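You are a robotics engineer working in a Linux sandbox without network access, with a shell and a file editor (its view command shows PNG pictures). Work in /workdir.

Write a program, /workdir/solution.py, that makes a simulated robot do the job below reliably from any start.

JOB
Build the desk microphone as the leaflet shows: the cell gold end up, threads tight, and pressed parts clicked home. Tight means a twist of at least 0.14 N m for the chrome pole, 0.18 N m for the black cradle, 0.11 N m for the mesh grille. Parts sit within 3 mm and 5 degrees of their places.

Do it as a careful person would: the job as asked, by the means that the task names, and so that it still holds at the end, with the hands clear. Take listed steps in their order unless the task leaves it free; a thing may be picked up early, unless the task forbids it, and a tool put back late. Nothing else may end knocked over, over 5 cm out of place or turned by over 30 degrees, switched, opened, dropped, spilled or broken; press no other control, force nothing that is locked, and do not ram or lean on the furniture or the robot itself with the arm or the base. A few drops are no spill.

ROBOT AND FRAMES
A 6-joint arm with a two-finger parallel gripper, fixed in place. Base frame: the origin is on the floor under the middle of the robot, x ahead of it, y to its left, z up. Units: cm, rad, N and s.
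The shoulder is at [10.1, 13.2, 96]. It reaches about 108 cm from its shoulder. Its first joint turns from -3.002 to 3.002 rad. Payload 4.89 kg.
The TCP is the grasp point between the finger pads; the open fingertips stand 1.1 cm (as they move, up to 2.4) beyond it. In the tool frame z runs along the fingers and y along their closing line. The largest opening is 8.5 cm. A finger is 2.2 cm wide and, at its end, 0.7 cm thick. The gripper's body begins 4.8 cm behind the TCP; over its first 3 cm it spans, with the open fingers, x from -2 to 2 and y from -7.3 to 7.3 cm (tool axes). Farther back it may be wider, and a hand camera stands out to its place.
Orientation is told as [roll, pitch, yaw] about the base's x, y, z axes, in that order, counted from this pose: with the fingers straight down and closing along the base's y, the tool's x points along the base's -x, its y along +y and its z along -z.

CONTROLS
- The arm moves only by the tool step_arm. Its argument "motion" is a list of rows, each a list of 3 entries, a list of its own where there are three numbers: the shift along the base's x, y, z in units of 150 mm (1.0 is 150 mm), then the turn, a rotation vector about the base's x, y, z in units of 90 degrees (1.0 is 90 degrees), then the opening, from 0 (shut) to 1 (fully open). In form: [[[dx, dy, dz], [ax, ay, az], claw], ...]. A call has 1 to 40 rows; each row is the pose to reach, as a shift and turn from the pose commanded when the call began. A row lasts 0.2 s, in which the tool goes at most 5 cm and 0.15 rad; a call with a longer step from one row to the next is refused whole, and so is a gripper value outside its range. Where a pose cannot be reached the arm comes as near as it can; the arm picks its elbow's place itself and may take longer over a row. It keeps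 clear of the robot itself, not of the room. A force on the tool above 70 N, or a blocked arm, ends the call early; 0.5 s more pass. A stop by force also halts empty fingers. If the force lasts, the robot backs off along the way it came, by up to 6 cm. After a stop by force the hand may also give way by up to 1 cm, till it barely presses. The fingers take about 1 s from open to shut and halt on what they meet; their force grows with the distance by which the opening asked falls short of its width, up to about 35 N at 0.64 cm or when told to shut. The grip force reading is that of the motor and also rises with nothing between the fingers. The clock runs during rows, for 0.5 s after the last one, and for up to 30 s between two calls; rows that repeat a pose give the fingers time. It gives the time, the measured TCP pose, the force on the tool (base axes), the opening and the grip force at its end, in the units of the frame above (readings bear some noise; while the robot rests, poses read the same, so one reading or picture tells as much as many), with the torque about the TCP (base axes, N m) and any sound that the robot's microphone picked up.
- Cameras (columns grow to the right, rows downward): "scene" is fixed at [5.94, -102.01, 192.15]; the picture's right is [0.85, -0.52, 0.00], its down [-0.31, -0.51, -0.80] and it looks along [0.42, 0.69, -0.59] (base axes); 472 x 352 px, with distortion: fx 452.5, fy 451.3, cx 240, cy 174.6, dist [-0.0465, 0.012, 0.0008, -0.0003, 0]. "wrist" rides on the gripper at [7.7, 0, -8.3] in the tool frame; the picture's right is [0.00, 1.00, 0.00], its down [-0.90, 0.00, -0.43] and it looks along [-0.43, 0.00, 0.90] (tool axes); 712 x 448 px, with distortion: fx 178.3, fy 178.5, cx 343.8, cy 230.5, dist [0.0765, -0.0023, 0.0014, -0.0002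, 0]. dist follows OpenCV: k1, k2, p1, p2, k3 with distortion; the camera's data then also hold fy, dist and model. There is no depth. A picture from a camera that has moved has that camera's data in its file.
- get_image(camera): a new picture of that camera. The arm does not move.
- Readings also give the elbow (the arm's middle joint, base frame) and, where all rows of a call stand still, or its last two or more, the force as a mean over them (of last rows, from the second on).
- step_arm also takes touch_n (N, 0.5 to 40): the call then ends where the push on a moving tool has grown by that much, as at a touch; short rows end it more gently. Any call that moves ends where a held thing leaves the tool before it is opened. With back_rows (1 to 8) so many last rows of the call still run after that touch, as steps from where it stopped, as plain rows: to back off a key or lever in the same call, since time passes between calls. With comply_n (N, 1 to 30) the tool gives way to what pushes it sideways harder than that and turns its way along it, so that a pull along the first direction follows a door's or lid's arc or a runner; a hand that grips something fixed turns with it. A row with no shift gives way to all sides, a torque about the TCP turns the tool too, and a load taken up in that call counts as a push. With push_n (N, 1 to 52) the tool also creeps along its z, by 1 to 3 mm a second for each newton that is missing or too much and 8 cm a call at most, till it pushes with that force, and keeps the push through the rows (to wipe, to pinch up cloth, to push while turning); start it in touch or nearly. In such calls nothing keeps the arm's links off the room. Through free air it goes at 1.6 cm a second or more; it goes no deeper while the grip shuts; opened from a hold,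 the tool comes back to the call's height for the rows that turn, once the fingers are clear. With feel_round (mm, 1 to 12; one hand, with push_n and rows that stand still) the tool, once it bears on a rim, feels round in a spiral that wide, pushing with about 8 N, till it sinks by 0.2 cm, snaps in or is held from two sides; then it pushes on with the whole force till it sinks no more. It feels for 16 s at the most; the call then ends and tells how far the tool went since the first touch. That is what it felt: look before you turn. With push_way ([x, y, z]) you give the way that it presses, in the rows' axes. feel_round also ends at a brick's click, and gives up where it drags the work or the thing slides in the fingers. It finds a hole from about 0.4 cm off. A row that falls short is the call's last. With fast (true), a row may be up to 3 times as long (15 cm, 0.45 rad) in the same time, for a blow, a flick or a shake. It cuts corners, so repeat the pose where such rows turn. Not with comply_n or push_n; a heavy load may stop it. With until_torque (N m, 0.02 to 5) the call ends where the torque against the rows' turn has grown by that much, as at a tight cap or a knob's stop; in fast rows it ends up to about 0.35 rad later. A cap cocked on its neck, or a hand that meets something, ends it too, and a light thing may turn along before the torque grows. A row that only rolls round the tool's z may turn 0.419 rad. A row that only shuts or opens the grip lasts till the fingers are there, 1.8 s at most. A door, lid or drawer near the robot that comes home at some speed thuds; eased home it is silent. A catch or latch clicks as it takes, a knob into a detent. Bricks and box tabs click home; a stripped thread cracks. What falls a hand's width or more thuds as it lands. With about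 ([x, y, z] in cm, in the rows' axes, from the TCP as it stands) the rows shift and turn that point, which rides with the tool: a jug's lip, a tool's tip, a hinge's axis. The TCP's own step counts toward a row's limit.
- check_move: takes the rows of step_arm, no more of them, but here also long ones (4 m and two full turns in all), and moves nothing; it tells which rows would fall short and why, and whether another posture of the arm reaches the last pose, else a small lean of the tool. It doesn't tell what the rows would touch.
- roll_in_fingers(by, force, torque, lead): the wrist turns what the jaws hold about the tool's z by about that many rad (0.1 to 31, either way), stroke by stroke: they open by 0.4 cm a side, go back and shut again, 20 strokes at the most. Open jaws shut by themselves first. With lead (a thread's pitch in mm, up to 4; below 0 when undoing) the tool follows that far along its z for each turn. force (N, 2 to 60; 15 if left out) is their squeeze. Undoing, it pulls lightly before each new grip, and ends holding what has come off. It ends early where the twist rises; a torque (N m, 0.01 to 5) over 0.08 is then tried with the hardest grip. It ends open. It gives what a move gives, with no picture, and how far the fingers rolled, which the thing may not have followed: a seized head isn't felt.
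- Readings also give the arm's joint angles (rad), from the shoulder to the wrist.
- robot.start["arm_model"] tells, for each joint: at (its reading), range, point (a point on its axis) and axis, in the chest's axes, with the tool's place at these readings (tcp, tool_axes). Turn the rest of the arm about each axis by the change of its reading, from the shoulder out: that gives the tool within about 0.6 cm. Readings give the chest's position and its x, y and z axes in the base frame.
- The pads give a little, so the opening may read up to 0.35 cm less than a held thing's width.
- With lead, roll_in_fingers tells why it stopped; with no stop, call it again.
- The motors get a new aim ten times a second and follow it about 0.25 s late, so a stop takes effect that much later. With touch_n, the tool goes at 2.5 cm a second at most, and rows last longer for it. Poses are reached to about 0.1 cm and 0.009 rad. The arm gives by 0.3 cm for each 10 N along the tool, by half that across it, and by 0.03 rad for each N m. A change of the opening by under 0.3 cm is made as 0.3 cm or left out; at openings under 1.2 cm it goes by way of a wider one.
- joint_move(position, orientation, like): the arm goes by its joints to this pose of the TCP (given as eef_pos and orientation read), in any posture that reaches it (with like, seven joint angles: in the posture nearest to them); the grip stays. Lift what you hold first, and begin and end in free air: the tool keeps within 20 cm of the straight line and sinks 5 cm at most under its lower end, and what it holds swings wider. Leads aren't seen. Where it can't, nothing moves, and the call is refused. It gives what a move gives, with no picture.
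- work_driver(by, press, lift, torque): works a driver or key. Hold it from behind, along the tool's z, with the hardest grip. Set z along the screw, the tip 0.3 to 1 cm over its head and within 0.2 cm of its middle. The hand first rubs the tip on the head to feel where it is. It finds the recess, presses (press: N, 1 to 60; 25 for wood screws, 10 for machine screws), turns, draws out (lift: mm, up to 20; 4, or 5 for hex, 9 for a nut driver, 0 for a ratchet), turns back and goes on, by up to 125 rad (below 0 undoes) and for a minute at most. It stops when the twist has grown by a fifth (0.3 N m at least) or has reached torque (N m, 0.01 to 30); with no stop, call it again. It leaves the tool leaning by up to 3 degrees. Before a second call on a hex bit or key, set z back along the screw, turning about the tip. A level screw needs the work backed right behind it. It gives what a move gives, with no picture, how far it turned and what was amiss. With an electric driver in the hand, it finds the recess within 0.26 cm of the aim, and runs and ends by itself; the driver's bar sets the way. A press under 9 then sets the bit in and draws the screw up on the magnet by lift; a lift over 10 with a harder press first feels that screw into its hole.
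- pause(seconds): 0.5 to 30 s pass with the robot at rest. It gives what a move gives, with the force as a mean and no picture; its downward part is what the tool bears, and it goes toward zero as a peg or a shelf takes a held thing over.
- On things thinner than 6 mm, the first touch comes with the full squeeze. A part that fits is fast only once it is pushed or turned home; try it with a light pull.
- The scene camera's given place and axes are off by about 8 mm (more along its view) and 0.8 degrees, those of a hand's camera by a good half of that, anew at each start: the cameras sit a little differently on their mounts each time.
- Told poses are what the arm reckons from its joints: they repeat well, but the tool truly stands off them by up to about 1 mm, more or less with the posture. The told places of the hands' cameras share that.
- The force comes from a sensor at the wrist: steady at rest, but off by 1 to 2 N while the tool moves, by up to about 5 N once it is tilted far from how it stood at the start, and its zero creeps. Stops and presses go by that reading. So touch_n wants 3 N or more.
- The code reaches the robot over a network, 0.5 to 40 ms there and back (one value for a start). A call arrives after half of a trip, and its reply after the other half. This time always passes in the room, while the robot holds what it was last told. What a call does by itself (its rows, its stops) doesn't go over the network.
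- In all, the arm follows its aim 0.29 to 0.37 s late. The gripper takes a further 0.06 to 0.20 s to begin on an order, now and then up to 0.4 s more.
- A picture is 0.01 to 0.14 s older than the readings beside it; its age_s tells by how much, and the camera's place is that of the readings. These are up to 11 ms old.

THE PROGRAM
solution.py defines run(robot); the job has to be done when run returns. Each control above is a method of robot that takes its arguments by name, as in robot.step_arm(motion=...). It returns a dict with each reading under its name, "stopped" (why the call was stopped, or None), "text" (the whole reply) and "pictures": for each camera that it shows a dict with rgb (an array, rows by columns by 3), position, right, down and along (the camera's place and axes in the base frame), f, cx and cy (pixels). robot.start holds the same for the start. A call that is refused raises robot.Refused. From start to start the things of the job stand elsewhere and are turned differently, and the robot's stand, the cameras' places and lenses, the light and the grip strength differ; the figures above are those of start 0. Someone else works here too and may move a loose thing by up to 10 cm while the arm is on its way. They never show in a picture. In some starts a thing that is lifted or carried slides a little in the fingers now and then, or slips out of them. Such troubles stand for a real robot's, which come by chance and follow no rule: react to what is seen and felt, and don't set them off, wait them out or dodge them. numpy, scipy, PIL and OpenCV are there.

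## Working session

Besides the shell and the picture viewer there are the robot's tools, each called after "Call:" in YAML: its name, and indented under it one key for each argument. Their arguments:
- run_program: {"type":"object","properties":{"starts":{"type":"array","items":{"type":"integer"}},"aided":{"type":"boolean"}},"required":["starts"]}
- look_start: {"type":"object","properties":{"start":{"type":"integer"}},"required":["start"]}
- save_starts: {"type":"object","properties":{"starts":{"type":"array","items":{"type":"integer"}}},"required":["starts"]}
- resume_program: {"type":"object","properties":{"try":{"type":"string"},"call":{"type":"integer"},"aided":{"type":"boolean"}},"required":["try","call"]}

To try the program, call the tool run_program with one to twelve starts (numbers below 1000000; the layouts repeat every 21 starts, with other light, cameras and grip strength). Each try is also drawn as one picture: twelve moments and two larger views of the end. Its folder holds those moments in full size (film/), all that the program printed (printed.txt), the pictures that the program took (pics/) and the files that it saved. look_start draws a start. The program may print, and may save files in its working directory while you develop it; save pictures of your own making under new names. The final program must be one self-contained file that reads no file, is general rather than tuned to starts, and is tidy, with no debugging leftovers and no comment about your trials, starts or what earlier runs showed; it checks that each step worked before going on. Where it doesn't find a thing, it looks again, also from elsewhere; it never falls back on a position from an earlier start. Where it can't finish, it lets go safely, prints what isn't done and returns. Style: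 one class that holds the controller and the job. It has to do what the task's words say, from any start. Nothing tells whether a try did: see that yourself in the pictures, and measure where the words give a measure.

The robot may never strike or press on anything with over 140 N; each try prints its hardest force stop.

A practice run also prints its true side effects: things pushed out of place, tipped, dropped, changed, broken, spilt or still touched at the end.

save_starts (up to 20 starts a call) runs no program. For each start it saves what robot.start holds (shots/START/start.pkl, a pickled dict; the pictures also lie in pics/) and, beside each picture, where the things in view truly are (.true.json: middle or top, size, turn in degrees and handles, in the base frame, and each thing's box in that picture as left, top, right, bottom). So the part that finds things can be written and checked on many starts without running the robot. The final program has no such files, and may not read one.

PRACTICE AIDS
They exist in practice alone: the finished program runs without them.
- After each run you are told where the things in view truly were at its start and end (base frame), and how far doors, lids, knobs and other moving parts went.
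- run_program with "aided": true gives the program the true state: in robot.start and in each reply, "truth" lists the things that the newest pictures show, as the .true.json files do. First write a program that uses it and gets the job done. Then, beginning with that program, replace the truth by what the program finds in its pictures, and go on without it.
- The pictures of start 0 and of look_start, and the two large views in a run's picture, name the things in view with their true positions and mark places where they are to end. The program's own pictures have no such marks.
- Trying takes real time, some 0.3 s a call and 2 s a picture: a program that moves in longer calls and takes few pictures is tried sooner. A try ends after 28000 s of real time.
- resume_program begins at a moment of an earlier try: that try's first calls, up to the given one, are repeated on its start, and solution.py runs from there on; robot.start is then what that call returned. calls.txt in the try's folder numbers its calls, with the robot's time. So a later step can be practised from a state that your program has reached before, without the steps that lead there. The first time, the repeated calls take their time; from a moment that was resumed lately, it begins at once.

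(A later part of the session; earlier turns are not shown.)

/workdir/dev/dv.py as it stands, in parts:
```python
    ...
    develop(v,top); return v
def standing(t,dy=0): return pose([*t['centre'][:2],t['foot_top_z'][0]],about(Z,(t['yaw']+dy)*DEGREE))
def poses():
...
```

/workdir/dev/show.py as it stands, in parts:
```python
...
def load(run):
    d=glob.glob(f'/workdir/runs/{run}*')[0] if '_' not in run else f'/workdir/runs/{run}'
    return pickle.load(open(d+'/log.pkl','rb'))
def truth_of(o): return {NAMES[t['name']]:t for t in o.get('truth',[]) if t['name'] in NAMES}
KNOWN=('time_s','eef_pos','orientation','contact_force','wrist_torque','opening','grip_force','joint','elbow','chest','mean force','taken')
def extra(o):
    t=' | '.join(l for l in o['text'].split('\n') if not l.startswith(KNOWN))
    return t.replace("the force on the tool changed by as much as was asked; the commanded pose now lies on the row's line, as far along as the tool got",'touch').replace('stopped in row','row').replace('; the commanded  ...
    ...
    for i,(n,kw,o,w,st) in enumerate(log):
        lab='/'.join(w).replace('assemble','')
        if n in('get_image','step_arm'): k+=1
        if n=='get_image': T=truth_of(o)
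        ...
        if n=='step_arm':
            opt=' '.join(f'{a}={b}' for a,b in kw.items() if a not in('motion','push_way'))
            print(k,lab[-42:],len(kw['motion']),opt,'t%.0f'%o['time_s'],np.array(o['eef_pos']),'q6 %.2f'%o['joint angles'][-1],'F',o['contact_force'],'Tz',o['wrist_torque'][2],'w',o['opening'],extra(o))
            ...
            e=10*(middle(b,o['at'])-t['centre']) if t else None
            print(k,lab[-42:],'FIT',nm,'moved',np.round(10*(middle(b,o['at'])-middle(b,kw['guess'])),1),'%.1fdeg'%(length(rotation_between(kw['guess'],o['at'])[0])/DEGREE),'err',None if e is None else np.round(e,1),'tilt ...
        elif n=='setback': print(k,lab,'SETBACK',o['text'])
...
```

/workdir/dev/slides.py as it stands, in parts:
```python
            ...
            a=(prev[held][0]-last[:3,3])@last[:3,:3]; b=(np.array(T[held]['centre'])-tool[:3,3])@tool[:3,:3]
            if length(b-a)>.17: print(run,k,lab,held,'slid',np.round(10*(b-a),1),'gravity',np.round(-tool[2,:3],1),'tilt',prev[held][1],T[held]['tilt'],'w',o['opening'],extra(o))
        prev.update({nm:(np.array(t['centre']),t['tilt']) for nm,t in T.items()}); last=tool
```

Call:
run_program:
  starts: [40,41,42,43,44,45,46,47,48,49,50,51]
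  aided: true

```text
start 40: the program ran to its end; ended at 1456 s after 549 calls; force stops 0; side effects: none; picture: runs/026_start40/film.png
truly, at the start (base frame, cm): round stand base middle [89.6, 11.0, 81.7], turned -79.0 degrees; red damping ring middle [95.3, -7.2, 80.4], turned -36.0 degrees; green cell middle [94.6, -15.5, 82.5], turned -96.0 degrees; chrome pole middle [87.7, -2.8, 81.1], turned -36.0 degrees; black cradle middle [83.5, 25.8, 82.1], turned -111.0 degrees; microphone barrel middle [82.9, 42.2, 81.9], turned -123.0 degrees; gold topped capsule middle [88.9, 35.1, 81.5], turned 168.0 degrees; mesh grille middle [92.2, 28.8, 82.1], turned 15.0 degrees; pop shield middle [88.6, -19.1, 92.1], turned 9.0 degrees
truly, at the end (base frame, cm): round stand base middle [89.5, 10.7, 81.7], turned -75.0 degrees; chrome pole middle [89.5, 10.7, 86.2], turned 42.0 degrees; black cradle middle [89.5, 10.7, 91.2], turned 14.0 degrees; microphone barrel middle [89.5, 10.7, 95.2], turned 176.0 degrees; mesh grille middle [89.5, 10.7, 100.9], turned -35.0 degrees; pop shield middle [88.6, -19.0, 92.1], turned 4.0 degrees; leaflet middle [109.2, 13.0, 93.3], turned -90.0 degrees; pencil middle [107.3, -13.4, 88.9], turned -29.0 degrees; oak parts block middle [87.8, -13.9, 81.1], turned -81.0 degrees; marker pen middle [110.3, -13.3, 87.1], turned 17.0 degrees; pen middle [107.6, -16.5, 87.5], turned 29.0 degrees; pen middle [112.5, -13.6, 87.5], turned -152.0 degrees; pen middle [109.9, -17.8, 87.5], turned 91.0 degrees; pen pot middle [110.0, -15.0, 84.9], turned -90.0 degrees; pencil middle [112.8, -16.6, 88.9], turned 150.0 degrees; top sideboard drawer middle [92.2, -3.0, 63.0], slid to 0.0 (shut 0.0, open 30.8)
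truly, parts that move: top sideboard drawer slides from 0 (shut) to 308 (open) mm: 0 at the start, 0 to 0 on the way, 0 at the end; left sideboard door turns from 0 (shut) to 108 (open) degrees: 0 at the start, 0 to 0 on the way, 0 at the end
pole: the pole has left the fingers
capsule: the capsule has not clicked
grille: the grille does not go in
grille: the grille is not to be seen
grille: the grille cannot be got at
calls 441 pics 108 cpu 133 wall 848

start 41: the program ran to its end; ended at 470 s after 157 calls; force stops 0; side effects: none; picture: runs/026_start41/film.png
truly, at the start (base frame, cm): round stand base middle [80.1, 16.9, 81.7], turned -87.0 degrees; red damping ring middle [87.5, -10.2, 80.4], turned -136.0 degrees; green cell middle [74.3, -12.2, 82.5], turned -90.0 degrees; chrome pole middle [77.5, -20.1, 81.1], turned 176.0 degrees; black cradle middle [76.3, 28.5, 82.1], turned -85.0 degrees; microphone barrel middle [76.1, 37.9, 81.9], turned 80.0 degrees; gold topped capsule middle [71.9, 48.2, 81.5], turned 22.0 degrees; mesh grille middle [83.5, 30.1, 82.1], turned 35.0 degrees; pop shield middle [78.7, -5.9, 92.1], turned 1.0 degrees
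truly, at the end (base frame, cm): round stand base middle [80.2, 16.9, 81.7], turned -86.0 degrees; red damping ring middle [87.5, -10.2, 80.4], turned -136.0 degrees; green cell middle [74.3, -12.2, 82.5], turned -90.0 degrees; chrome pole middle [80.2, 16.9, 86.2], turned 74.0 degrees; black cradle middle [76.3, 28.5, 82.1], turned -85.0 degrees; microphone barrel middle [76.1, 37.9, 81.9], turned 80.0 degrees; gold topped capsule middle [71.9, 48.2, 81.5], turned 22.0 degrees; mesh grille middle [83.5, 30.1, 82.1], turned 35.0 degrees; pop shield middle [78.7, -5.9, 92.1], turned 1.0 degrees; leaflet middle [99.2, 18.0, 93.3], turned -90.0 degrees; oak parts block middle [78.7, -0.7, 81.1], turned -89.0 degrees; pencil middle [97.3, -8.4, 88.9], turned -29.0 degrees; marker pen middle [100.3, -8.3, 87.1], turned 17.0 degrees; pen middle [97.6, -11.5, 87.5], turned 29.0 degrees; pen middle [102.5, -8.6, 87.5], turned -152.0 degrees; top sideboard drawer middle [82.2, 2.0, 63.0], slid to 0.0 (shut 0.0, open 30.8)
truly, parts that move: top sideboard drawer slides from 0 (shut) to 308 (open) mm: 0 at the start, 0 to 0 on the way, 0 at the end
ring: there is no clear way
ring: there is no clear way
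ring: there is no clear way
calls 118 pics 39 cpu 96 wall 467

start 42: the program ran to its end; ended at 336 s after 119 calls; force stops 0; side effects: mk pole is still touched; picture: runs/026_start42/film.png
truly, at the start (base frame, cm): round stand base middle [78.6, 12.9, 81.7], turned -103.0 degrees; red damping ring middle [70.6, -0.2, 80.4], turned 167.0 degrees; green cell middle [84.7, -0.9, 82.5], turned -77.0 degrees; chrome pole middle [89.2, -16.2, 81.1], turned 122.0 degrees; black cradle middle [81.7, 26.4, 82.1], turned 34.0 degrees; microphone barrel middle [85.1, 41.7, 81.9], turned -100.0 degrees; gold topped capsule middle [73.6, 25.5, 81.5], turned 141.0 degrees; mesh grille middle [74.4, 49.1, 82.1], turned 155.0 degrees; pop shield middle [76.3, -9.8, 92.1], turned 1.0 degrees
truly, at the end (base frame, cm): round stand base middle [78.6, 12.9, 81.7], turned -103.0 degrees; red damping ring middle [70.6, -0.2, 80.4], turned 167.0 degrees; green cell middle [84.7, -0.9, 82.5], turned -77.0 degrees; chrome pole middle [89.1, -16.3, 84.1], turned -145.0 degrees; black cradle middle [81.7, 26.4, 82.1], turned 34.0 degrees; microphone barrel middle [85.1, 41.7, 81.9], turned -100.0 degrees; gold topped capsule middle [73.6, 25.5, 81.5], turned 141.0 degrees; mesh grille middle [74.4, 49.1, 82.1], turned 155.0 degrees; pop shield middle [76.3, -9.8, 92.1], turned 0.0 degrees; pen middle [97.6, -11.5, 87.5], turned 29.0 degrees; pen middle [99.9, -12.8, 87.5], turned 91.0 degrees; pencil middle [97.3, -8.4, 88.9], turned -29.0 degrees; pen pot middle [100.1, -10.0, 84.9], turned -90.0 degrees; marker pen middle [100.3, -8.3, 87.1], turned 17.0 degrees; pencil middle [102.8, -11.5, 88.9], turned 150.0 degrees; pen middle [102.5, -8.6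, 87.5], turned -152.0 degrees
truly, parts that move: top sideboard drawer slides from 0 (shut) to 308 (open) mm: 0 at the start, 0 to 0 on the way, 0 at the end
pole: there is no clear way
pole: there is no clear way
pole: there is no clear way
calls 80 pics 39 cpu 97 wall 428

start 43: the program ran to its end; ended at 1729 s after 634 calls; force stops 0; side effects: mk shield is still touched; picture: runs/026_start43/film.png
truly, at the start (base frame, cm): round stand base middle [82.6, 10.0, 81.7], turned 174.0 degrees; red damping ring middle [80.4, -2.0, 80.4], turned 127.0 degrees; green cell middle [78.6, -23.9, 82.5], turned 30.0 degrees; chrome pole middle [91.9, -15.5, 81.1], turned -163.0 degrees; black cradle middle [88.0, 22.2, 82.1], turned -11.0 degrees; microphone barrel middle [85.9, 32.0, 81.9], turned -139.0 degrees; gold topped capsule middle [79.0, 21.7, 81.5], turned -94.0 degrees; mesh grille middle [79.2, 40.2, 82.1], turned -128.0 degrees; pop shield middle [82.8, -18.7, 92.1], turned 0.0 degrees
truly, at the end (base frame, cm): round stand base middle [82.6, 10.0, 81.7], turned 173.0 degrees; red damping ring middle [82.6, 10.0, 88.7], turned 113.0 degrees; chrome pole middle [82.6, 10.0, 86.2], turned -146.0 degrees; black cradle middle [82.6, 10.0, 91.2], turned 106.0 degrees; microphone barrel middle [82.6, 10.0, 95.2], turned 135.0 degrees; mesh grille middle [82.6, 10.0, 100.6], turned -25.0 degrees; pop shield middle [76.5, 10.8, 94.9], turned -8.0 degrees; oak parts block middle [82.8, -13.5, 81.1], turned -90.0 degrees; leaflet middle [104.2, 13.0, 93.3], turned -90.0 degrees; top sideboard drawer middle [87.2, -3.0, 63.0], slid to 0.0 (shut 0.0, open 30.8); pencil middle [102.3, -13.4, 88.9], turned -29.0 degrees;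 pen middle [102.6, -16.5, 87.5], turned 29.0 degrees; marker pen middle [105.3, -13.3, 87.1], turned 17.0 degrees; pen pot middle [105.0, -15.0, 84.9], turned -90.0 degrees; pen middle [107.5, -13.6, 87.5], turned -152.0 degrees; pen middle [104.9, -17.8, 87.5], turned 91.0 degrees
truly, parts that move: top sideboard drawer slides from 0 (shut) to 308 (open) mm: 0 at the start, 0 to 0 on the way, 0 at the end; left sideboard door turns from 0 (shut) to 108 (open) degrees: 0 at the start, 0 to 0 on the way, 0 at the end
shield: the shield has not clicked
shield: the shield has not clicked
shield: the shield does not go in
calls 515 pics 119 cpu 119 wall 916

start 44: the program ran to its end; ended at 116 s after 44 calls; force stops 0; side effects: pens pen1 was pushed out of place; pens was pushed out of place; pens pencil5 was pushed out of place; pens pencil2 was pushed out of place; pens pen3 was pushed out of place; pens pen6 was pushed out of place; picture: runs/026_start44/film.png
truly, at the start (base frame, cm): round stand base middle [79.8, 6.3, 81.7], turned -87.0 degrees; red damping ring middle [91.4, -16.1, 80.4], turned 16.0 degrees; green cell middle [70.0, -18.6, 82.5], turned -65.0 degrees; chrome pole middle [91.0, -27.1, 81.1], turned -110.0 degrees; black cradle middle [84.1, 29.0, 82.1], turned 128.0 degrees; microphone barrel middle [74.7, 32.4, 81.9], turned 179.0 degrees; gold topped capsule middle [73.2, 24.1, 81.5], turned -44.0 degrees; mesh grille middle [84.0, 18.9, 82.1], turned -109.0 degrees; pop shield middle [76.6, -22.6, 92.1], turned 0.0 degrees
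truly, at the end (base frame, cm): round stand base middle [79.8, 6.3, 81.7], turned -87.0 degrees; red damping ring middle [91.4, -16.1, 80.4], turned 16.0 degrees; green cell middle [70.0, -18.6, 82.5], turned -65.0 degrees; chrome pole middle [90.8, -25.7, 82.3], turned 87.0 degrees; black cradle middle [84.1, 29.0, 82.1], turned 128.0 degrees; microphone barrel middle [74.7, 32.4, 81.9], turned 179.0 degrees; mesh grille middle [84.0, 18.9, 82.1], turned -109.0 degrees; pop shield middle [77.0, -25.6, 92.0], turned -4.0 degrees; pen middle [100.8, -24.0, 87.3], turned 16.0 degrees; pen middle [100.8, -22.5, 87.5], turned -113.0 degrees; pencil middle [99.9, -21.6, 89.0], turned -86.0 degrees; pen pot middle [101.8, -21.7, 84.9], turned -72.0 degrees; marker pen middle [100.9, -19.6, 87.2], turned -34.0 degrees; pencil middle [103.6, -22.0, 89.0], turned -46.0 degrees; pen middle [102.7, -19.2, 87.4], turned -59.0 degrees; oak parts block middle [76.5, -17.4, 81.1], turned -90.0 degrees
truly, parts that move: top sideboard drawer slides from 0 (shut) to 308 (open) mm: 0 at the start, 0 to 0 on the way, 0 at the end
pole: a move was refused: row 1 steps farther than a row can; nothing moved
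pole: stopped in row 4: the arm was blocked (arm near the robot's body); the commanded pose is now the measured one
pole: there is no clear way
calls 29 pics 14 cpu 44 wall 258

start 45: the program ran to its end; ended at 319 s after 125 calls; force stops 0; side effects: none; picture: runs/026_start45/film.png
truly, at the start (base frame, cm): round stand base middle [78.6, 15.8, 81.7], turned -97.0 degrees; red damping ring middle [88.4, -8.4, 80.4], turned 175.0 degrees; green cell middle [71.6, 2.9, 82.5], turned -18.0 degrees; chrome pole middle [82.6, 2.0, 81.1], turned 119.0 degrees; black cradle middle [74.5, 29.1, 82.1], turned 121.0 degrees; microphone barrel middle [79.4, 39.2, 81.9], turned 174.0 degrees; gold topped capsule middle [71.5, 37.0, 81.5], turned -89.0 degrees; mesh grille middle [82.0, 29.1, 82.1], turned 114.0 degrees; pop shield middle [78.5, -17.4, 92.1], turned 1.0 degrees
truly, at the end (base frame, cm): round stand base middle [78.6, 15.8, 81.7], turned -97.0 degrees; red damping ring middle [88.4, -8.4, 80.4], turned 175.0 degrees; green cell middle [71.6, 2.9, 82.5], turned -18.0 degrees; chrome pole middle [80.6, 7.9, 83.9], turned -54.0 degrees; black cradle middle [74.5, 29.1, 82.1], turned 121.0 degrees; microphone barrel middle [79.4, 39.2, 81.9], turned 174.0 degrees; gold topped capsule middle [71.5, 37.0, 81.5], turned -89.0 degrees; mesh grille middle [82.0, 29.1, 82.1], turned 114.0 degrees; pop shield middle [78.5, -17.4, 92.1], turned 1.0 degrees; leaflet middle [99.2, 18.0, 93.3], turned -90.0 degrees; oak parts block middle [78.4, -12.2, 81.1], turned -89.0 degrees; pencil middle [97.3, -8.4, 88.9], turned -29.0 degrees; marker pen middle [100.3, -8.3, 87.1], turned 17.0 degrees; pen middle [97.6, -11.5, 87.5], turned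 29.0 degrees; pen pot middle [100.0, -10.0, 84.9], turned -90.0 degrees; top sideboard drawer middle [82.2, 2.0, 63.0], slid to 0.0 (shut 0.0, open 30.8)
truly, parts that move: top sideboard drawer slides from 0 (shut) to 308 (open) mm: 0 at the start, 0 to 0 on the way, 0 at the end
pole: the pole has left the fingers
pole: the pole has left the fingers
pole: the pole is not where it was
calls 86 pics 39 cpu 89 wall 428

start 46: the program ran to its end; ended at 1702 s after 651 calls; force stops 0; side effects: none; picture: runs/026_start46/film.png
truly, at the start (base frame, cm): round stand base middle [84.7, 16.7, 81.7], turned -87.0 degrees; red damping ring middle [76.6, 2.9, 80.4], turned -116.0 degrees; green cell middle [82.9, 0.2, 82.5], turned 140.0 degrees; chrome pole middle [90.9, 3.3, 81.1], turned 102.0 degrees; black cradle middle [88.6, 33.4, 82.1], turned -5.0 degrees; microphone barrel middle [79.8, 28.8, 84.3], turned -71.0 degrees; gold topped capsule middle [82.6, 35.1, 81.5], turned 90.0 degrees; mesh grille middle [80.3, 43.2, 82.1], turned 114.0 degrees; pop shield middle [78.8, -16.2, 92.1], turned -1.0 degrees; oak parts block middle [78.9, -11.0, 81.1], turned -91.0 degrees
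truly, at the end (base frame, cm): round stand base middle [84.6, 16.6, 81.7], turned -85.0 degrees; red damping ring middle [84.5, 16.7, 88.7], turned -122.0 degrees; chrome pole middle [84.6, 16.6, 86.2], turned -89.0 degrees; black cradle middle [84.6, 16.6, 91.2], turned -162.0 degrees; microphone barrel middle [84.6, 16.6, 95.2], turned -65.0 degrees; mesh grille middle [84.6, 16.6, 100.6], turned 114.0 degrees; pop shield middle [88.9, -14.3, 81.9], turned -163.0 degrees; pen middle [102.6, -11.5, 87.5], turned 29.0 degrees; pencil middle [102.3, -8.4, 88.9], turned -29.0 degrees; pen middle [104.9, -12.8, 87.5], turned 91.0 degrees; marker pen middle [105.3, -8.3, 87.1], turned 17.0 degrees; pencil middle [107.8, -11.5, 88.9], turned 150.0 degrees; pen pot middle [105.1, -10.0, 84.9], turned -90.0 degrees; pen middle [107.5, -8.6, 87.5], turned -152.0 degrees; oak parts block middle [78.5, -10.8, 81.1], turned -94.0 degrees; paperback middle [93.0, -40.0, 81.7], turned -63.0 degrees
truly, parts that move: top sideboard drawer slides from 0 (shut) to 308 (open) mm: 0 at the start, 0 to 0 on the way, 0 at the end; left sideboard door turns from 0 (shut) to 108 (open) degrees: 0 at the start, 0 to 0 on the way, 0 at the end
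capsule: the capsule has not clicked
capsule: the capsule has not clicked
grille: the grille is not where it was
shield: the fingers have not got hold of the shield
shield: stopped in row 21: the arm was blocked; the commanded pose is now the measured one
shield: stopped in row 22: the arm was blocked (forearm on something outside); the commanded pose is now the measured one
calls 516 pics 135 cpu 139 wall 938

start 47: the program ran to its end; ended at 309 s after 110 calls; force stops 0; side effects: none; picture: runs/026_start47/film.png
truly, at the start (base frame, cm): round stand base middle [83.0, 17.3, 81.7], turned 11.0 degrees; red damping ring middle [88.3, 4.0, 80.4], turned -19.0 degrees; green cell middle [77.2, 5.1, 82.5], turned 178.0 degrees; chrome pole middle [74.6, -4.9, 81.1], turned 100.0 degrees; black cradle middle [78.9, 33.1, 82.1], turned -79.0 degrees; microphone barrel middle [86.2, 41.6, 81.9], turned 12.0 degrees; gold topped capsule middle [76.3, 40.7, 81.5], turned 143.0 degrees; mesh grille middle [88.2, 32.0, 82.1], turned 47.0 degrees; pop shield middle [81.6, -9.0, 92.1], turned 1.0 degrees
truly, at the end (base frame, cm): round stand base middle [82.9, 17.4, 81.7], turned 11.0 degrees; red damping ring middle [88.3, 4.0, 80.4], turned -19.0 degrees; green cell middle [77.2, 5.1, 82.5], turned 178.0 degrees; chrome pole middle [82.9, 17.4, 86.8], turned -95.0 degrees; black cradle middle [78.9, 33.1, 82.1], turned -79.0 degrees; microphone barrel middle [86.2, 41.6, 81.9], turned 12.0 degrees; gold topped capsule middle [76.3, 40.7, 81.5], turned 143.0 degrees; mesh grille middle [88.2, 32.0, 82.1], turned 47.0 degrees; pop shield middle [81.6, -9.0, 92.1], turned 1.0 degrees; leaflet middle [104.2, 23.0, 93.3], turned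 -90.0 degrees; oak parts block middle [81.5, -3.8, 81.1], turned -89.0 degrees; top sideboard drawer middle [87.2, 7.0, 63.0], slid to 0.0 (shut 0.0, open 30.8); pencil middle [102.3, -3.4, 88.9], turned -29.0 degrees; pen middle [102.6, -6.5, 87.5], turned 29.0 degrees; pen pot middle [105.0, -5.0, 84.9], turned -90.0 degrees; pen middle [107.5, -3.6, 87.5], turned -152.0 degrees
truly, parts that move: top sideboard drawer slides from 0 (shut) to 308 (open) mm: 0 at the start, 0 to 0 on the way, 0 at the end
pole: the pole does not go in
pole: the pole cannot be got at
pole: the pole cannot be got at
calls 73 pics 37 cpu 88 wall 424

start 48: the program ran to its end; ended at 294 s after 105 calls; force stops 0; side effects: mk pole on the floor; picture: runs/026_start48/film.png
truly, at the start (base frame, cm): round stand base middle [79.7, 20.7, 81.7], turned -95.0 degrees; red damping ring middle [88.0, -3.9, 80.4], turned -90.0 degrees; green cell middle [84.4, -12.4, 82.5], turned -136.0 degrees; chrome pole middle [73.1, 9.4, 81.1], turned 11.0 degrees; black cradle middle [85.6, 44.1, 82.1], turned 2.0 degrees; microphone barrel middle [77.5, 50.7, 81.9], turned 93.0 degrees; gold topped capsule middle [78.7, 42.6, 81.5], turned -80.0 degrees; mesh grille middle [82.3, 34.7, 82.1], turned 173.0 degrees; pop shield middle [78.7, -9.7, 92.1], turned 4.0 degrees
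truly, at the end (base frame, cm): round stand base middle [79.7, 20.7, 81.7], turned -95.0 degrees; black cradle middle [85.6, 44.1, 82.1], turned 2.0 degrees; microphone barrel middle [77.5, 50.7, 81.9], turned 93.0 degrees; gold topped capsule middle [78.7, 42.6, 81.5], turned -80.0 degrees; mesh grille middle [82.3, 34.7, 82.1], turned 173.0 degrees; pop shield middle [78.7, -9.7, 92.1], turned 4.0 degrees; leaflet middle [99.9, 24.4, 93.3], turned -90.0 degrees; oak parts block middle [78.4, -4.5, 81.1], turned -86.0 degrees; top sideboard drawer middle [82.2, 7.0, 63.0], slid to 0.0 (shut 0.0, open 30.8); pencil middle [97.3, -3.4, 88.9], turned -29.0 degrees; pen middle [97.6, -6.5, 87.5], turned 29.0 degrees; pen middle [99.9, -7.8, 87.5], turned 91.0 degrees; pencil middle [102.8, -6.5, 88.9], turned 150.0 degrees; fern middle [93.0, 63.0, 91.9], turned -90.0 degrees
truly, parts that move: top sideboard drawer slides from 0 (shut) to 308 (open) mm: 0 at the start, 0 to 0 on the way, 0 at the end
pole: the pole has left the fingers
pole: the pole cannot be got at
pole: the pole cannot be got at
calls 69 pics 36 cpu 88 wall 416

start 49: the program ran to its end; ended at 1100 s after 418 calls; force stops 0; side effects: mk cell is still touched; picture: runs/026_start49/film.png
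truly, at the start (base frame, cm): round stand base middle [88.0, 11.9, 81.7], turned -82.0 degrees; red damping ring middle [94.9, -24.3, 80.4], turned -153.0 degrees; green cell middle [91.3, -14.2, 82.5], turned 22.0 degrees; chrome pole middle [99.0, -11.3, 81.1], turned 28.0 degrees; black cradle middle [82.7, 25.0, 82.1], turned -175.0 degrees; microphone barrel middle [93.0, 37.1, 81.9], turned -167.0 degrees; gold topped capsule middle [83.8, 38.2, 81.5], turned 96.0 degrees; mesh grille middle [91.2, 28.6, 82.6], turned -86.0 degrees; pop shield middle [84.8, -15.6, 92.1], turned -7.0 degrees
truly, at the end (base frame, cm): round stand base middle [88.0, 11.9, 81.7], turned -82.0 degrees; red damping ring middle [88.0, 11.9, 88.7], turned -106.0 degrees; green cell middle [91.4, -14.2, 85.4], turned 22.0 degrees; chrome pole middle [88.0, 11.9, 86.2], turned 95.0 degrees; black cradle middle [88.0, 11.9, 91.2], turned -43.0 degrees; microphone barrel middle [88.0, 11.9, 95.2], turned 123.0 degrees; gold topped capsule middle [83.8, 38.2, 81.5], turned 96.0 degrees; mesh grille middle [91.2, 28.6, 82.6], turned -86.0 degrees; pop shield middle [84.8, -15.6, 92.1], turned -7.0 degrees; oak parts block middle [85.5, -10.5, 81.1], turned -97.0 degrees; pencil middle [107.3, -13.4, 88.9], turned -29.0 degrees; pen middle [107.6, -16.5, 87.5], turned 29.0 degrees; pen pot middle [110.0, -15.0, 84.9], turned -90.0 degrees; marker pen middle [110.3, -13.3, 87.1], turned 17.0 degrees; pen middle [109.9, -17.8, 87.5], turned 91.0 degrees; pen middle [112.5, -13.6, 87.5], turned -152.0 degrees
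truly, parts that move: top sideboard drawer slides from 0 (shut) to 308 (open) mm: 0 at the start, 0 to 0 on the way, 0 at the end; left sideboard door turns from 0 (shut) to 108 (open) degrees: 0 at the start, 0 to 0 on the way, 0 at the end
ring: the ring is not where it was
cell: there is no clear way
cell: there is no clear way
cell: there is no clear way
calls 333 pics 85 cpu 125 wall 735

start 50: the program ran to its end; ended at 1238 s after 469 calls; force stops 0; side effects: none; picture: runs/026_start50/film.png
truly, at the start (base frame, cm): round stand base middle [79.6, 3.2, 81.7], turned -96.0 degrees; red damping ring middle [71.9, -12.5, 80.4], turned 172.0 degrees; green cell middle [87.2, -7.5, 82.5], turned 66.0 degrees; chrome pole middle [79.7, -10.5, 81.1], turned -162.0 degrees; black cradle middle [74.7, 23.3, 82.1], turned -37.0 degrees; microphone barrel middle [85.2, 29.2, 81.9], turned 106.0 degrees; gold topped capsule middle [85.4, 15.0, 81.5], turned -151.0 degrees; mesh grille middle [75.0, 35.5, 82.1], turned 148.0 degrees; pop shield middle [78.9, -28.1, 92.1], turned -5.0 degrees
truly, at the end (base frame, cm): round stand base middle [79.6, 3.1, 81.7], turned -96.0 degrees; red damping ring middle [79.6, 3.0, 88.7], turned 163.0 degrees; chrome pole middle [79.6, 3.1, 86.2], turned -129.0 degrees; black cradle middle [79.6, 3.1, 91.2], turned 70.0 degrees; microphone barrel middle [79.6, 3.1, 95.2], turned -109.0 degrees; mesh grille middle [79.6, 3.1, 100.6], turned -32.0 degrees; pop shield middle [79.1, -2.4, 93.1], turned 84.0 degrees; oak parts block middle [79.3, -22.9, 81.1], turned -95.0 degrees; pencil middle [97.3, -18.4, 88.9], turned -29.0 degrees; pen middle [97.6, -21.5, 87.5], turned 29.0 degrees;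 marker pen middle [100.3, -18.3, 87.1], turned 17.0 degrees; top sideboard drawer middle [82.2, -8.0, 63.0], slid to 0.0 (shut 0.0, open 30.8); leaflet middle [99.9, 11.6, 93.3], turned -89.0 degrees; pen pot middle [100.0, -20.0, 84.9], turned -90.0 degrees; pen middle [102.5, -18.6, 87.5], turned -152.0 degrees; pen middle [99.9, -22.8, 87.5], turned 91.0 degrees
truly, parts that move: top sideboard drawer slides from 0 (shut) to 308 (open) mm: 0 at the start, 0 to 0 on the way, 0 at the end; left sideboard door turns from 0 (shut) to 108 (open) degrees: 0 at the start, 0 to 0 on the way, 0 at the end
ring: the ring is not where it was
calls 389 pics 80 cpu 81 wall 757

start 51: the program ran to its end; ended at 1398 s after 542 calls; force stops 0; side effects: none; picture: runs/026_start51/film.png
truly, at the start (base frame, cm): round stand base middle [84.4, 10.0, 81.7], turned -99.0 degrees; red damping ring middle [92.1, -11.8, 80.4], turned 162.0 degrees; green cell middle [79.5, -18.9, 82.5], turned -125.0 degrees; chrome pole middle [78.9, -9.9, 81.1], turned -86.0 degrees; black cradle middle [81.9, 48.6, 82.1], turned -177.0 degrees; microphone barrel middle [86.0, 40.9, 81.9], turned -167.0 degrees; gold topped capsule middle [85.9, 22.6, 81.5], turned 178.0 degrees; mesh grille middle [87.0, 32.4, 82.1], turned -147.0 degrees; pop shield middle [84.8, -13.1, 92.1], turned -4.0 degrees
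truly, at the end (base frame, cm): round stand base middle [84.5, 10.0, 81.7], turned -99.0 degrees; red damping ring middle [84.6, 10.1, 88.7], turned -63.0 degrees; chrome pole middle [84.5, 10.0, 86.2], turned 9.0 degrees; black cradle middle [84.5, 10.0, 91.2], turned -120.0 degrees; microphone barrel middle [84.5, 10.0, 95.2], turned 168.0 degrees; mesh grille middle [84.5, 10.0, 100.6], turned -25.0 degrees; pop shield middle [83.7, 4.6, 93.1], turned 78.0 degrees; oak parts block middle [85.1, -7.9, 81.1], turned -94.0 degrees; pencil middle [102.3, -8.4, 88.9], turned -29.0 degrees; pen middle [102.6, -11.5, 87.5], turned 29.0 degrees; marker pen middle [105.3, -8.3, 87.1], turned 17.0 degrees; pen pot middle [105.1, -10.0, 84.9], turned -90.0 degrees; leaflet middle [104.2, 18.0, 93.3], turned -90.0 degrees; pen middle [104.9, -12.8, 87.5], turned 91.0 degrees; pen middle [107.5, -8.6, 87.5], turned -152.0 degrees; top sideboard drawer middle [87.2, 2.0, 63.0], slid to 0.0 (shut 0.0, open 30.8)
truly, parts that move: top sideboard drawer slides from 0 (shut) to 308 (open) mm: 0 at the start, 0 to 0 on the way, 0 at the end; left sideboard door turns from 0 (shut) to 108 (open) degrees: 0 at the start, 0 to 0 on the way, 0 at the end
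barrel: the barrel does not go in
calls 453 pics 89 cpu 87 wall 795
```

```bash
cd /workdir/dev; export OMP_NUM_THREADS=1; sed -i 's/if length(b-a)>.17:/if length((b-a)[[0,2]])>.25:/' slides.py; python slides.py 026 | sed 's/^026_start//' | cut -c1-190
```

```text
40 54 (pole)/offer/travel pole slid [ 10.3 -10.7  59.6] gravity [ 0. -0.  1.] tilt 0 0 w 0.0 row 5: the held thing left the tool
40 176 (ring)/offer ring slid [ -1.9  -0.5 -14.4] gravity [ 0. -0.  1.] tilt 8 0 w 3.04 the tool went since the first touch: [-0.33, 0.04, -1.31] | row 4: it sank and bears again, or is held
40 277 (barrel)/fetch/take/close_on/grip MOVED barrel [82.2 41.9 81.9] [82.6 42.1 81.9] tilt 90 90 tcp [82.5  42.2  83.13] 
40 356 (cell)/let_go/grip MOVED cell [89.7 10.9 98.4] [89.7 10.9 98. ] tilt 0 0 tcp [ 89.87  10.95 102.  ] 
40 495 (grille)/offer/travel grille slid [-0.2  0.2 18.2] gravity [ 0. -0.  1.] tilt 0 0 w 4.23 
40 502 (grille)/offer MOVED base [89.8 11.  81.7] [89.5 10.7 81.7] tilt 0 0 tcp [ 89.63  10.72 102.9 ] the tool went since the first touch: [-0.18, -0.28, -0.01]
41 63 (pole)/offer MOVED base [80.2 16.9 81.7] [79.8 16.8 81.7] tilt 0 0 tcp [79.86 16.75 87.81] the tool went since the first touch: [-0.31, -0.15, -0.03]
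43 249 barrel)/fetch/set_down/let_go/grip MOVED barrel [84.9 29.5 81.9] [84.3 29.2 81.9] tilt 90 90 tcp [85.27 28.93 82.94] 
44 43 survey/tour/travel MOVED pole [ 86.5 -23.5  83.9] [ 90.8 -25.7  82.3] tilt 0 72 tcp [ 89.95 -29.27  86.25] stops so far: 1 | row 4: the arm was blocked (arm near the robot's body)
44 43 survey/tour/travel MOVED shield [ 76.6 -22.6  92.1] [ 77.  -25.6  92. ] tilt 0 17 tcp [ 89.95 -29.27  86.25] stops so far: 1 | row 4: the arm was blocked (arm near the robot's body)
44 43 survey/tour/travel MOVED pens [100.1 -20.   84.9] [101.8 -21.7  84.9] tilt 0 0 tcp [ 89.95 -29.27  86.25] stops so far: 1 | row 4: the arm was blocked (arm near the robot's body)
45 56 (pole)/offer/travel pole slid [  8.2 -17.8  59.7] gravity [ 0. -0.  1.] tilt 0 0 w 0.0 row 10: the held thing left the tool
45 98 (pole)/offer/travel pole slid [15.3 -8.6 58.7] gravity [-0. -0.  1.] tilt 0 0 w 0.0 row 12: the held thing left the tool
46 291 (capsule)/fetch/take/let_go/grip MOVED capsule [82.5 35.1 81.5] [83.3 34.9 81.5] tilt 0 0 tcp [82.51 34.95 82.92] 
46 423 grille)/fetch/take/approach/travel MOVED grille [80.3 43.2 82.1] [86.3 50.5 82.2] tilt 90 90 tcp [79.54 45.72 87.33] 
46 461 grille)/fetch/set_down/let_go/grip MOVED grille [78.  44.2 82.5] [78.3 44.  82.2] tilt 90 90 tcp [79.11 42.32 83.28] the forearm leant on something, up to 49 N | hardest press of base
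46 568 _shield/take/close_on/feel_towards MOVED shield [ 78.8 -16.2  92.1] [ 88.9 -14.4  81.9] tilt 0 98 tcp [ 79.97 -15.82  86.02] hardest press of base, trunk or arm so far: 49 N
46 568 _shield/take/close_on/feel_towards MOVED block [ 78.9 -11.   81.1] [ 78.5 -10.8  81.1] tilt 0 0 tcp [ 79.97 -15.82  86.02] hardest press of base, trunk or arm so far: 49 N
47 53 (pole)/fetch/take/glide pole slid [-0.3 -0.1 30.3] gravity [0. 0. 1.] tilt 0 1 w 2.16 
47 56 (pole)/offer/settle/glide pole slid [-0.5 -0.1 -2.6] gravity [-0.  0.  1.] tilt 0 0 w 2.16 
47 57 (pole)/offer/settle/glide pole slid [ -0.5  -0.1 -16.1] gravity [-0.  0.  1.] tilt 0 0 w 2.16 
48 58 (pole)/offer/travel pole slid [-0.5  3.1 36.5] gravity [-0. -0.  1.] tilt 1 8 w 1.02 row 7: the held thing left the tool
48 59 back_off/grip MOVED pole [79.4 19.6 86.3] [79.2 19.1 86.2] tilt 8 0 tcp [79.58 20.   91.04] 
48 60 survey/tour/travel MOVED pole [79.2 19.1 86.2] [58.4 17.7  1.1] tilt 0 90 tcp [ 74.88  27.75 106.87] heard: thud, thud
49 132 (ring)/fetch/take/approach/travel MOVED ring [ 94.9 -24.3  80.4] [ 87.5 -26.4  80.4] tilt 0 0 tcp [ 94.6  -24.83  84.91] 
50 109 (ring)/fetch/take/approach/travel MOVED ring [ 71.9 -12.5  80.4] [ 73.7 -17.6  80.4] tilt 0 0 tcp [ 71.85 -12.3   84.77] 
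50 155 (ring)/offer ring slid [ 0.9 -0.5 -7.2] gravity [ 0. -0.  1.] tilt 4 0 w 3.08 the tool went since the first touch: [0.02, -0.04, -0.63] | row 4: it sank and bears again, or is held fr
51 289 (barrel)/offer/travel barrel slid [0.4 0.1 4.4] gravity [-0. -0.  1.] tilt 0 0 w 3.76 
51 290 (barrel)/offer/travel barrel slid [-0.4  0.1  5.9] gravity [ 0. -0.  1.] tilt 0 0 w 3.76 
51 526 (shield)/fetch_shield/take/glide shield slid [ 3.4 -0.9  5.3] gravity [0.6 0.  0.8] tilt 0 0 w 1.56 
```

```bash
cd /workdir/dev; cat > seg.py <<'E'
"""seg.py RUN a b [thing]: calls with truth"""
from show import *
log=load(sys.argv[1]); a,b=int(sys.argv[2]),int(sys.argv[3]); nm=sys.argv[4] if len(sys.argv)>4 else None; k=0
for n,kw,o,w,st in log:
    if n in('get_image','step_arm'): k+=1
    if not a<=k<=b: continue
    lab='/'.join(w).replace('assemble','')[-28:]
    if n=='step_arm':
        t=truth_of(o).get(nm); opt=' '.join(f'{a}={b}' for a,b in kw.items() if a not in('motion','push_way'))
        print(k,lab,len(kw['motion']),opt,np.array(o['eef_pos']),'F',np.array(o['contact_force']),'w',o['opening'],'g',o['grip_force'],t and (t['centre'],t['tilt'],t['foot_top_z'][0]),extra(o)[:110])
    elif n=='setback': print(k,lab,'SETBACK',o['text'])
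    elif n=='fit' and 'survey' not in w:
        print(k,lab,'FIT',kw['name'],np.round(o['at'][:3,3],2),'col %.2f lin %.2f area %.0f'%(o['colour'],o['lines'],o['area']))
E
python seg.py 026_start47 50 62 pole; python seg.py 026_start45 51 57 pole;  python seg.py 026_start45 94 99 pole; python seg.py 026_start48 53 60 pole; python seg.py 026_start40 50 55 pole;python seg.py 026_start40 492 503 grille
```

```text
50 h/take/close_on/feel_towards 21 touch_n=4 [91.31 -9.37 85.04] F [0.3 0.3 0.5] w 3.89 g 0.1 ([91.4, -9.3, 83.9], 0, 80.0) 
51 le)/fetch/take/close_on/grip 1  [91.31 -9.36 85.05] F [0.3 0.1 0.8] w 2.16 g 29.0 ([91.3, -9.4, 84.0], 0, 80.0) 
53 (pole)/fetch/take/glide 6  [91.32 -9.4  88.08] F [-0.1 -0.2 -0.2] w 2.16 g 28.8 ([91.3, -9.4, 84.0], 1, 80.0) 
54 (pole)/offer/travel 20  [83.   17.35 90.88] F [ 0.9 -3.  -1.3] w 2.16 g 28.6 ([83.0, 17.3, 86.8], 0, 82.8) 
55 (pole)/offer/refit FIT base [83.03 17.35 80.  ] col 2.62 lin 0.40 area 9522
56 (pole)/offer/settle/glide 5  [83.05 17.33 90.62] F [-4.4 -2.7 27.2] w 2.16 g 28.2 ([83.0, 17.3, 86.8], 0, 82.8) 
57 (pole)/offer/settle/glide 5  [83.09 17.3  89.01] F [-0.4 -3.  26.6] w 2.16 g 28.9 ([83.0, 17.3, 86.8], 0, 82.8) 
58 (pole)/offer/settle/glide 4  [83.09 17.3  88.99] F [ 1.9 -4.6 24.1] w 2.16 g 28.6 ([83.0, 17.4, 86.8], 0, 82.8) 
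59 (pole)/offer/feel_towards 20 touch_n=4 [83.09 17.3  88.88] F [ 1.5 -2.6 -1. ] w 2.16 g 28.4 ([83.0, 17.3, 86.8], 0, 82.8) row 4: touch
60 (pole)/offer 4 push_n=8 feel_round=4 [83.04 17.29 88.86] F [ 0.8  0.9 -1.9] w 2.16 g 29.0 ([82.9, 17.4, 86.8], 0, 82.8) the tool went since the first touch: [-0.06, -0.02, -0.02] | row 4: it sank and bears again, or is held from t
61 (pole)/offer 9 push_n=1 [83.04 17.29 88.86] F [ 0.3  0.  -0.2] w 2.16 g 28.5 ([82.9, 17.4, 86.8], 0, 82.8) 
61 (pole)/offer SETBACK ('the pole does not go in',)
62 back_off/feel_towards 13 touch_n=8 [83.04 17.32 88.86] F [-1.  -0.4 -2.3] w 2.16 g 28.6 ([82.9, 17.4, 86.8], 0, 82.8) row 3: touch
51 h/take/close_on/settle/glide 4  [81.36  2.37 91.38] F [ 0.5 -0.4 -0.4] w 3.89 g 0.0 ([81.4, 2.3, 83.9], 0, 80.0) 
52 h/take/close_on/feel_towards 21 touch_n=4 [81.37  2.25 85.02] F [0.4 0.  0.3] w 3.89 g 0.1 ([81.4, 2.3, 83.9], 0, 80.0) 
53 le)/fetch/take/close_on/grip 1  [81.37  2.25 85.02] F [ 0.  -0.1  0.1] w 2.16 g 27.7 ([81.4, 2.3, 83.9], 0, 80.0) 
55 (pole)/fetch/take/glide 6  [81.37  2.27 87.99] F [ 0.3  0.  -1.5] w 2.16 g 27.7 ([81.4, 2.3, 86.9], 0, 83.0) 
56 (pole)/offer/travel 23  [80.79  6.44 90.96] F [-0.1  0.   0.2] w 0.0 g 22.7 ([81.3, 4.6, 83.9], 0, 80.0) row 10: the held thing left the tool
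56 (pole)/offer/travel SETBACK ('the pole has left the fingers',)
57 back_off/grip 1  [80.79  6.45 90.93] F [-0.2  0.1 -0.3] w 1.68 g 0.1 ([81.3, 4.6, 83.9], 0, 80.0) 
94 h/take/close_on/feel_towards 20 touch_n=4 [81.26  4.6  85.07] F [0.5 0.5 0. ] w 3.89 g 0.1 ([81.3, 4.6, 83.9], 0, 80.0) 
95 le)/fetch/take/close_on/grip 1  [81.25  4.63 85.09] F [ 0.7 -0.1 -0.2] w 2.21 g 27.1 ([81.3, 4.7, 84.0], 0, 80.0) 
97 (pole)/fetch/take/glide 6  [81.21  4.66 88.08] F [ 0.2  0.  -2.2] w 2.21 g 28.1 ([81.3, 4.7, 86.9], 0, 83.0) 
98 (pole)/offer/travel 23  [80.31  9.53 90.95] F [ 0.9 -0.3 -0.9] w 0.0 g 22.6 ([80.6, 7.9, 83.9], 0, 80.0) row 12: the held thing left the tool
98 (pole)/offer/travel SETBACK ('the pole has left the fingers',)
99 back_off/grip 1  [80.31  9.54 90.94] F [ 0.6 -0.2 -0.7] w 1.68 g 0.1 ([80.6, 7.9, 83.9], 0, 80.0) 
53 h/take/close_on/feel_towards 21 touch_n=4 [72.42  9.46 85.06] F [ 0.5  0.1 -0.2] w 3.87 g 0.1 ([72.4, 9.3, 83.9], 0, 80.0) 
54 le)/fetch/take/close_on/grip 1  [72.41  9.47 85.06] F [-0.6 -0.2  0.1] w 2.18 g 42.5 ([72.4, 9.5, 84.0], 0, 80.0) 
56 (pole)/fetch/take/glide 6  [72.41  9.52 88.02] F [ 0.4  0.7 -1.7] w 2.18 g 42.9 ([72.4, 9.5, 86.9], 0, 83.0) 
57 (pole)/offer/travel 23  [78.26 17.67 91.12] F [-0.3 -0.3 -1.3] w 2.18 g 43.0 ([78.3, 17.7, 90.0], 1, 86.1) 
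58 (pole)/offer/travel 10  [79.56 19.96 91.06] F [-2.3 -6.7  1.7] w 1.02 g 42.7 ([79.4, 19.6, 86.3], 8, 82.2) row 7: the held thing left the tool
58 (pole)/offer/travel SETBACK ('the pole has left the fingers',)
59 back_off/grip 1  [79.58 20.   91.04] F [-0.2  0.   0.5] w 2.75 g 0.2 ([79.2, 19.1, 86.2], 0, 82.2) 
60 survey/tour/travel 23  [ 74.88  27.75 106.87] F [ 0.  -0.8  0.2] w 8.48 g 0.0 ([58.4, 17.7, 1.1], 90, -0.1) heard: thud, thud
50 h/take/close_on/feel_towards 21 touch_n=4 [82.41 -0.24 85.08] F [0.2 0.3 0.7] w 3.88 g 0.1 ([82.3, -0.3, 83.9], 0, 80.0) 
51 le)/fetch/take/close_on/grip 1  [82.4  -0.25 85.08] F [ 0.  -0.1  0.8] w 2.17 g 43.9 ([82.4, -0.2, 84.0], 0, 80.0) 
53 (pole)/fetch/take/glide 6  [82.38 -0.24 88.04] F [ 0.   0.3 -1.6] w 2.17 g 43.2 ([82.3, -0.2, 86.9], 0, 83.0) 
54 (pole)/offer/travel 23  [83.38  0.91 91.01] F [-0.2  0.2  0.2] w 0.0 g 35.0 ([82.4, -0.2, 83.9], 0, 80.0) row 5: the held thing left the tool
54 (pole)/offer/travel SETBACK ('the pole has left the fingers',)
55 back_off/grip 1  [83.38  0.91 91.01] F [-0.1  0.1 -0.1] w 1.68 g 0.1 ([82.4, -0.2, 83.9], 0, 80.0) 
492 le)/fetch/take/close_on/grip 1  [88.37 27.59 82.88] F [0.1 0.9 2.6] w 4.27 g 42.6 ([88.3, 27.5, 82.7], 0, 80.0) 
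494 (grille)/fetch/take/glide 6  [88.33 27.57 85.78] F [ 0.3  0.5 -1.4] w 4.27 g 42.1 ([88.3, 27.5, 85.6], 0, 82.9) 
495 (grille)/offer/travel 23  [ 83.77  17.52 107.1 ] F [-0.1  0.9 -1. ] w 4.23 g 41.2 ([83.8, 17.5, 105.1], 0, 102.4) 
496 (grille)/offer/travel 17  [ 89.78  10.97 107.09] F [-0.4  1.1 -0.4] w 4.23 g 40.7 ([89.8, 10.9, 105.1], 0, 102.4) 
497 (grille)/offer/refit FIT base [89.86 11.02 80.  ] col 2.93 lin 0.49 area 3013
498 (grille)/offer/settle/glide 5  [ 89.86  10.98 105.24] F [ 0.   0.8 -0.4] w 4.23 g 41.5 ([89.9, 11.0, 103.2], 0, 100.5) 
499 (grille)/offer/settle/glide 4  [ 89.77  10.95 105.11] F [ 0.7  1.  -0.6] w 4.23 g 41.1 ([89.8, 10.9, 103.1], 0, 100.4) 
500 (grille)/offer/settle/glide 4  [ 89.88  10.99 105.19] F [ 0.   0.7 -1. ] w 4.23 g 41.5 ([89.9, 11.0, 103.2], 1, 100.5) 
501 (grille)/offer/feel_towards 38 touch_n=4 [ 89.8   11.01 102.93] F [0.5 2.1 0.3] w 4.23 g 40.8 ([89.8, 11.0, 100.9], 0, 98.2) row 18: touch
502 (grille)/offer 4 push_n=8 feel_round=4 [ 89.63  10.72 102.9 ] F [0.8 2.3 5.5] w 4.17 g 39.5 ([89.5, 10.7, 100.9], 0, 98.2) the tool went since the first touch: [-0.18, -0.28, -0.01]
503 (grille)/offer 9 push_n=1 [ 89.61  10.74 102.9 ] F [2.7 1.7 1.7] w 4.17 g 39.5 ([89.5, 10.7, 100.9], 0, 98.2) 
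503 (grille)/offer SETBACK ('the grille does not go in',)
```

```bash
cd /workdir/dev; python seg.py 026_start40 166 182 ring | cut -c1-250; python seg.py 026_start50 146 160 ring| cut -c1-250; for r in 43 46 49 51; do python show.py 026_start$r "ring.*offer.*(feel|step_arm$)" | grep -v "travel\|settle" | cut -c1-200; done
```

```text
166 h/take/close_on/feel_towards 11 touch_n=4 [95.34 -7.26 82.54] F [0.  0.  0.5] w 4.93 g 0.1 ([95.4, -7.2, 80.4], 0, 80.0) 
167 ng)/fetch/take/close_on/grip 1  [95.35 -7.26 82.54] F [0.1 0.1 0.5] w 3.08 g 5.3 ([95.3, -7.3, 80.5], 0, 80.0) 
169 (ring)/fetch/take/glide 6  [95.33 -7.26 85.51] F [-0.1  0.9  0. ] w 3.08 g 4.9 ([95.3, -7.3, 83.4], 0, 83.0) 
170 (ring)/offer/travel 23  [89.83 11.02 95.13] F [-0.4  0.3  0.6] w 3.08 g 4.9 ([89.8, 11.0, 93.1], 0, 92.6) 
171 (ring)/offer/refit FIT base [89.82 10.96 80.  ] col 2.65 lin 0.49 area 6807
172 (ring)/offer/settle/glide 5  [89.75 10.98 93.27] F [0.  0.2 0.5] w 3.08 g 5.3 ([89.8, 11.0, 91.2], 0, 90.8) 
173 (ring)/offer/settle/glide 4  [89.75 10.98 93.27] F [0.4 0.4 0.6] w 3.08 g 5.6 ([89.8, 11.0, 91.2], 0, 90.8) 
174 (ring)/offer/settle/glide 4  [89.85 11.01 93.14] F [-0.4  0.6  0.4] w 3.08 g 5.4 ([89.9, 11.0, 91.1], 0, 90.7) 
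175 (ring)/offer/feel_towards 25 touch_n=4 [89.83 11.   92.48] F [-0.3  1.3 -0.1] w 3.08 g 5.6 ([89.9, 11.0, 90.4], 8, 89.7) row 10: touch
176 (ring)/offer 4 push_n=8 feel_round=4 [89.45 11.   89.34] F [ 0.6 -0.1  1.6] w 3.04 g 3.5 ([89.7, 10.9, 88.7], 0, 88.2) the tool went since the first touch: [-0.33, 0.04, -1.31] | row 4: it sank and bears again, or is held from tw
177 (ring)/offer 9 push_n=1 [89.44 11.   89.34] F [0.1 0.2 0.6] w 3.04 g 4.2 ([89.7, 10.9, 88.7], 0, 88.2) 
178 (ring)/let_go/grip 1  [89.44 11.   89.34] F [0.3 0.2 0.7] w 4.93 g 0.0 ([89.7, 10.9, 88.7], 0, 88.2) 
179 (ring)/let_go/glide 5  [89.47 11.04 91.58] F [ 0.3  0.2 -0.8] w 4.93 g 0.0 ([89.7, 10.9, 88.7], 0, 88.2) 
180 ng)/examine/look_down/travel 15  [89.75 10.99 94.06] F [-0.1  0.3 -1. ] w 8.5 g 0.1 ([89.7, 10.9, 88.7], 0, 88.2) 
182 ng)/examine/look_down/travel 23  [89.82 10.98 94.15] F [ 0.2  0.3 -0.5] w 8.5 g 0.0 ([89.7, 10.9, 88.7], 0, 88.2) 
147 (ring)/fetch/take/glide 6  [ 73.78 -17.73  85.51] F [-0.3  0.9  0.1] w 3.04 g 3.6 ([73.8, -17.7, 83.4], 0, 83.0) 
148 (ring)/offer/travel 23  [73.99  2.67 95.55] F [-0.3  0.3  1. ] w 3.04 g 3.9 ([74.0, 2.7, 93.5], 0, 93.0) 
149 (ring)/offer/travel 6  [79.55  3.12 95.12] F [-0.5  0.3  0.7] w 3.04 g 4.3 ([79.5, 3.1, 93.0], 0, 92.6) 
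150 (ring)/offer/refit FIT base [79.51  3.22 80.  ] col 2.55 lin 0.45 area 7290
151 (ring)/offer/settle/glide 5  [79.53  3.13 93.26] F [-0.4  0.1  0.7] w 3.04 g 3.7 ([79.5, 3.1, 91.2], 0, 90.7) 
152 (ring)/offer/settle/glide 4  [79.65  3.13 93.26] F [-0.5  0.1  0.5] w 3.04 g 3.6 ([79.7, 3.1, 91.2], 0, 90.7) 
153 (ring)/offer/settle/glide 4  [79.67  3.12 93.15] F [-0.5  0.2  0.6] w 3.04 g 3.7 ([79.7, 3.1, 91.1], 0, 90.6) 
154 (ring)/offer/feel_towards 25 touch_n=4 [79.61  3.09 92.43] F [-0.1  0.3  0.9] w 3.08 g 5.1 ([79.6, 3.1, 90.4], 4, 89.8) row 9: touch
155 (ring)/offer 4 push_n=8 feel_round=4 [79.62  3.1  90.01] F [0.2 0.1 1.8] w 3.08 g 4.5 ([79.5, 3.1, 88.7], 0, 88.2) the tool went since the first touch: [0.02, -0.04, -0.63] | row 4: it sank and bears again, or is held from tw
156 (ring)/offer 9 push_n=1 [79.62  3.1  90.02] F [ 0.1 -0.5  0.7] w 3.08 g 5.0 ([79.5, 3.1, 88.7], 0, 88.2) 
157 (ring)/let_go/grip 1  [79.62  3.1  90.02] F [0.  0.  0.9] w 4.95 g 0.3 ([79.6, 3.1, 88.7], 0, 88.2) 
158 (ring)/let_go/glide 5  [79.64  3.07 92.23] F [-0.4  0.6  0.9] w 4.95 g 0.0 ([79.6, 3.1, 88.7], 0, 88.2) 
159 ng)/examine/look_down/travel 14  [79.57  3.14 94.06] F [-0.5  0.6  0.2] w 8.51 g 0.0 ([79.6, 3.1, 88.7], 0, 88.2) 
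154 (ring)/offer/feel_towards 25 touch_n=4 t426 [82.7  10.08 92.51] q6 0.21 F [0.9, 0.0, -0.1] Tz -0.02 w 3.12 row 10: touch
155 (ring)/offer 4 push_n=8 feel_round=4 t432 [82.5  10.04 90.72] q6 0.21 F [0.6, 0.4, -0.2] Tz 0.0 w 3.16 the tool went since the first touch: [-0.17, -0.06, -0.06] | row 4: it sank and bears again, 
156 (ring)/offer 9 push_n=1 t435 [82.54 10.01 90.72] q6 0.21 F [1.1, 0.5, 0.0] Tz 0.01 w 3.16 
137 (ring)/offer/feel_towards 25 touch_n=4 t354 [84.65 16.69 90.75] q6 0.14 F [0.9, 0.1, 0.7] Tz 0.03 w 3.15 row 21: touch
194 (ring)/offer/feel_towards 25 touch_n=4 t534 [88.1  11.77 90.71] q6 0.92 F [0.8, -0.6, 0.2] Tz 0.0 w 3.13 row 21: touch
157 (ring)/offer/feel_towards 25 touch_n=4 t422 [84.61 10.16 90.79] q6 -0.14 F [-0.4, -0.5, 0.4] Tz 0.02 w 3.19 row 22: touch
```

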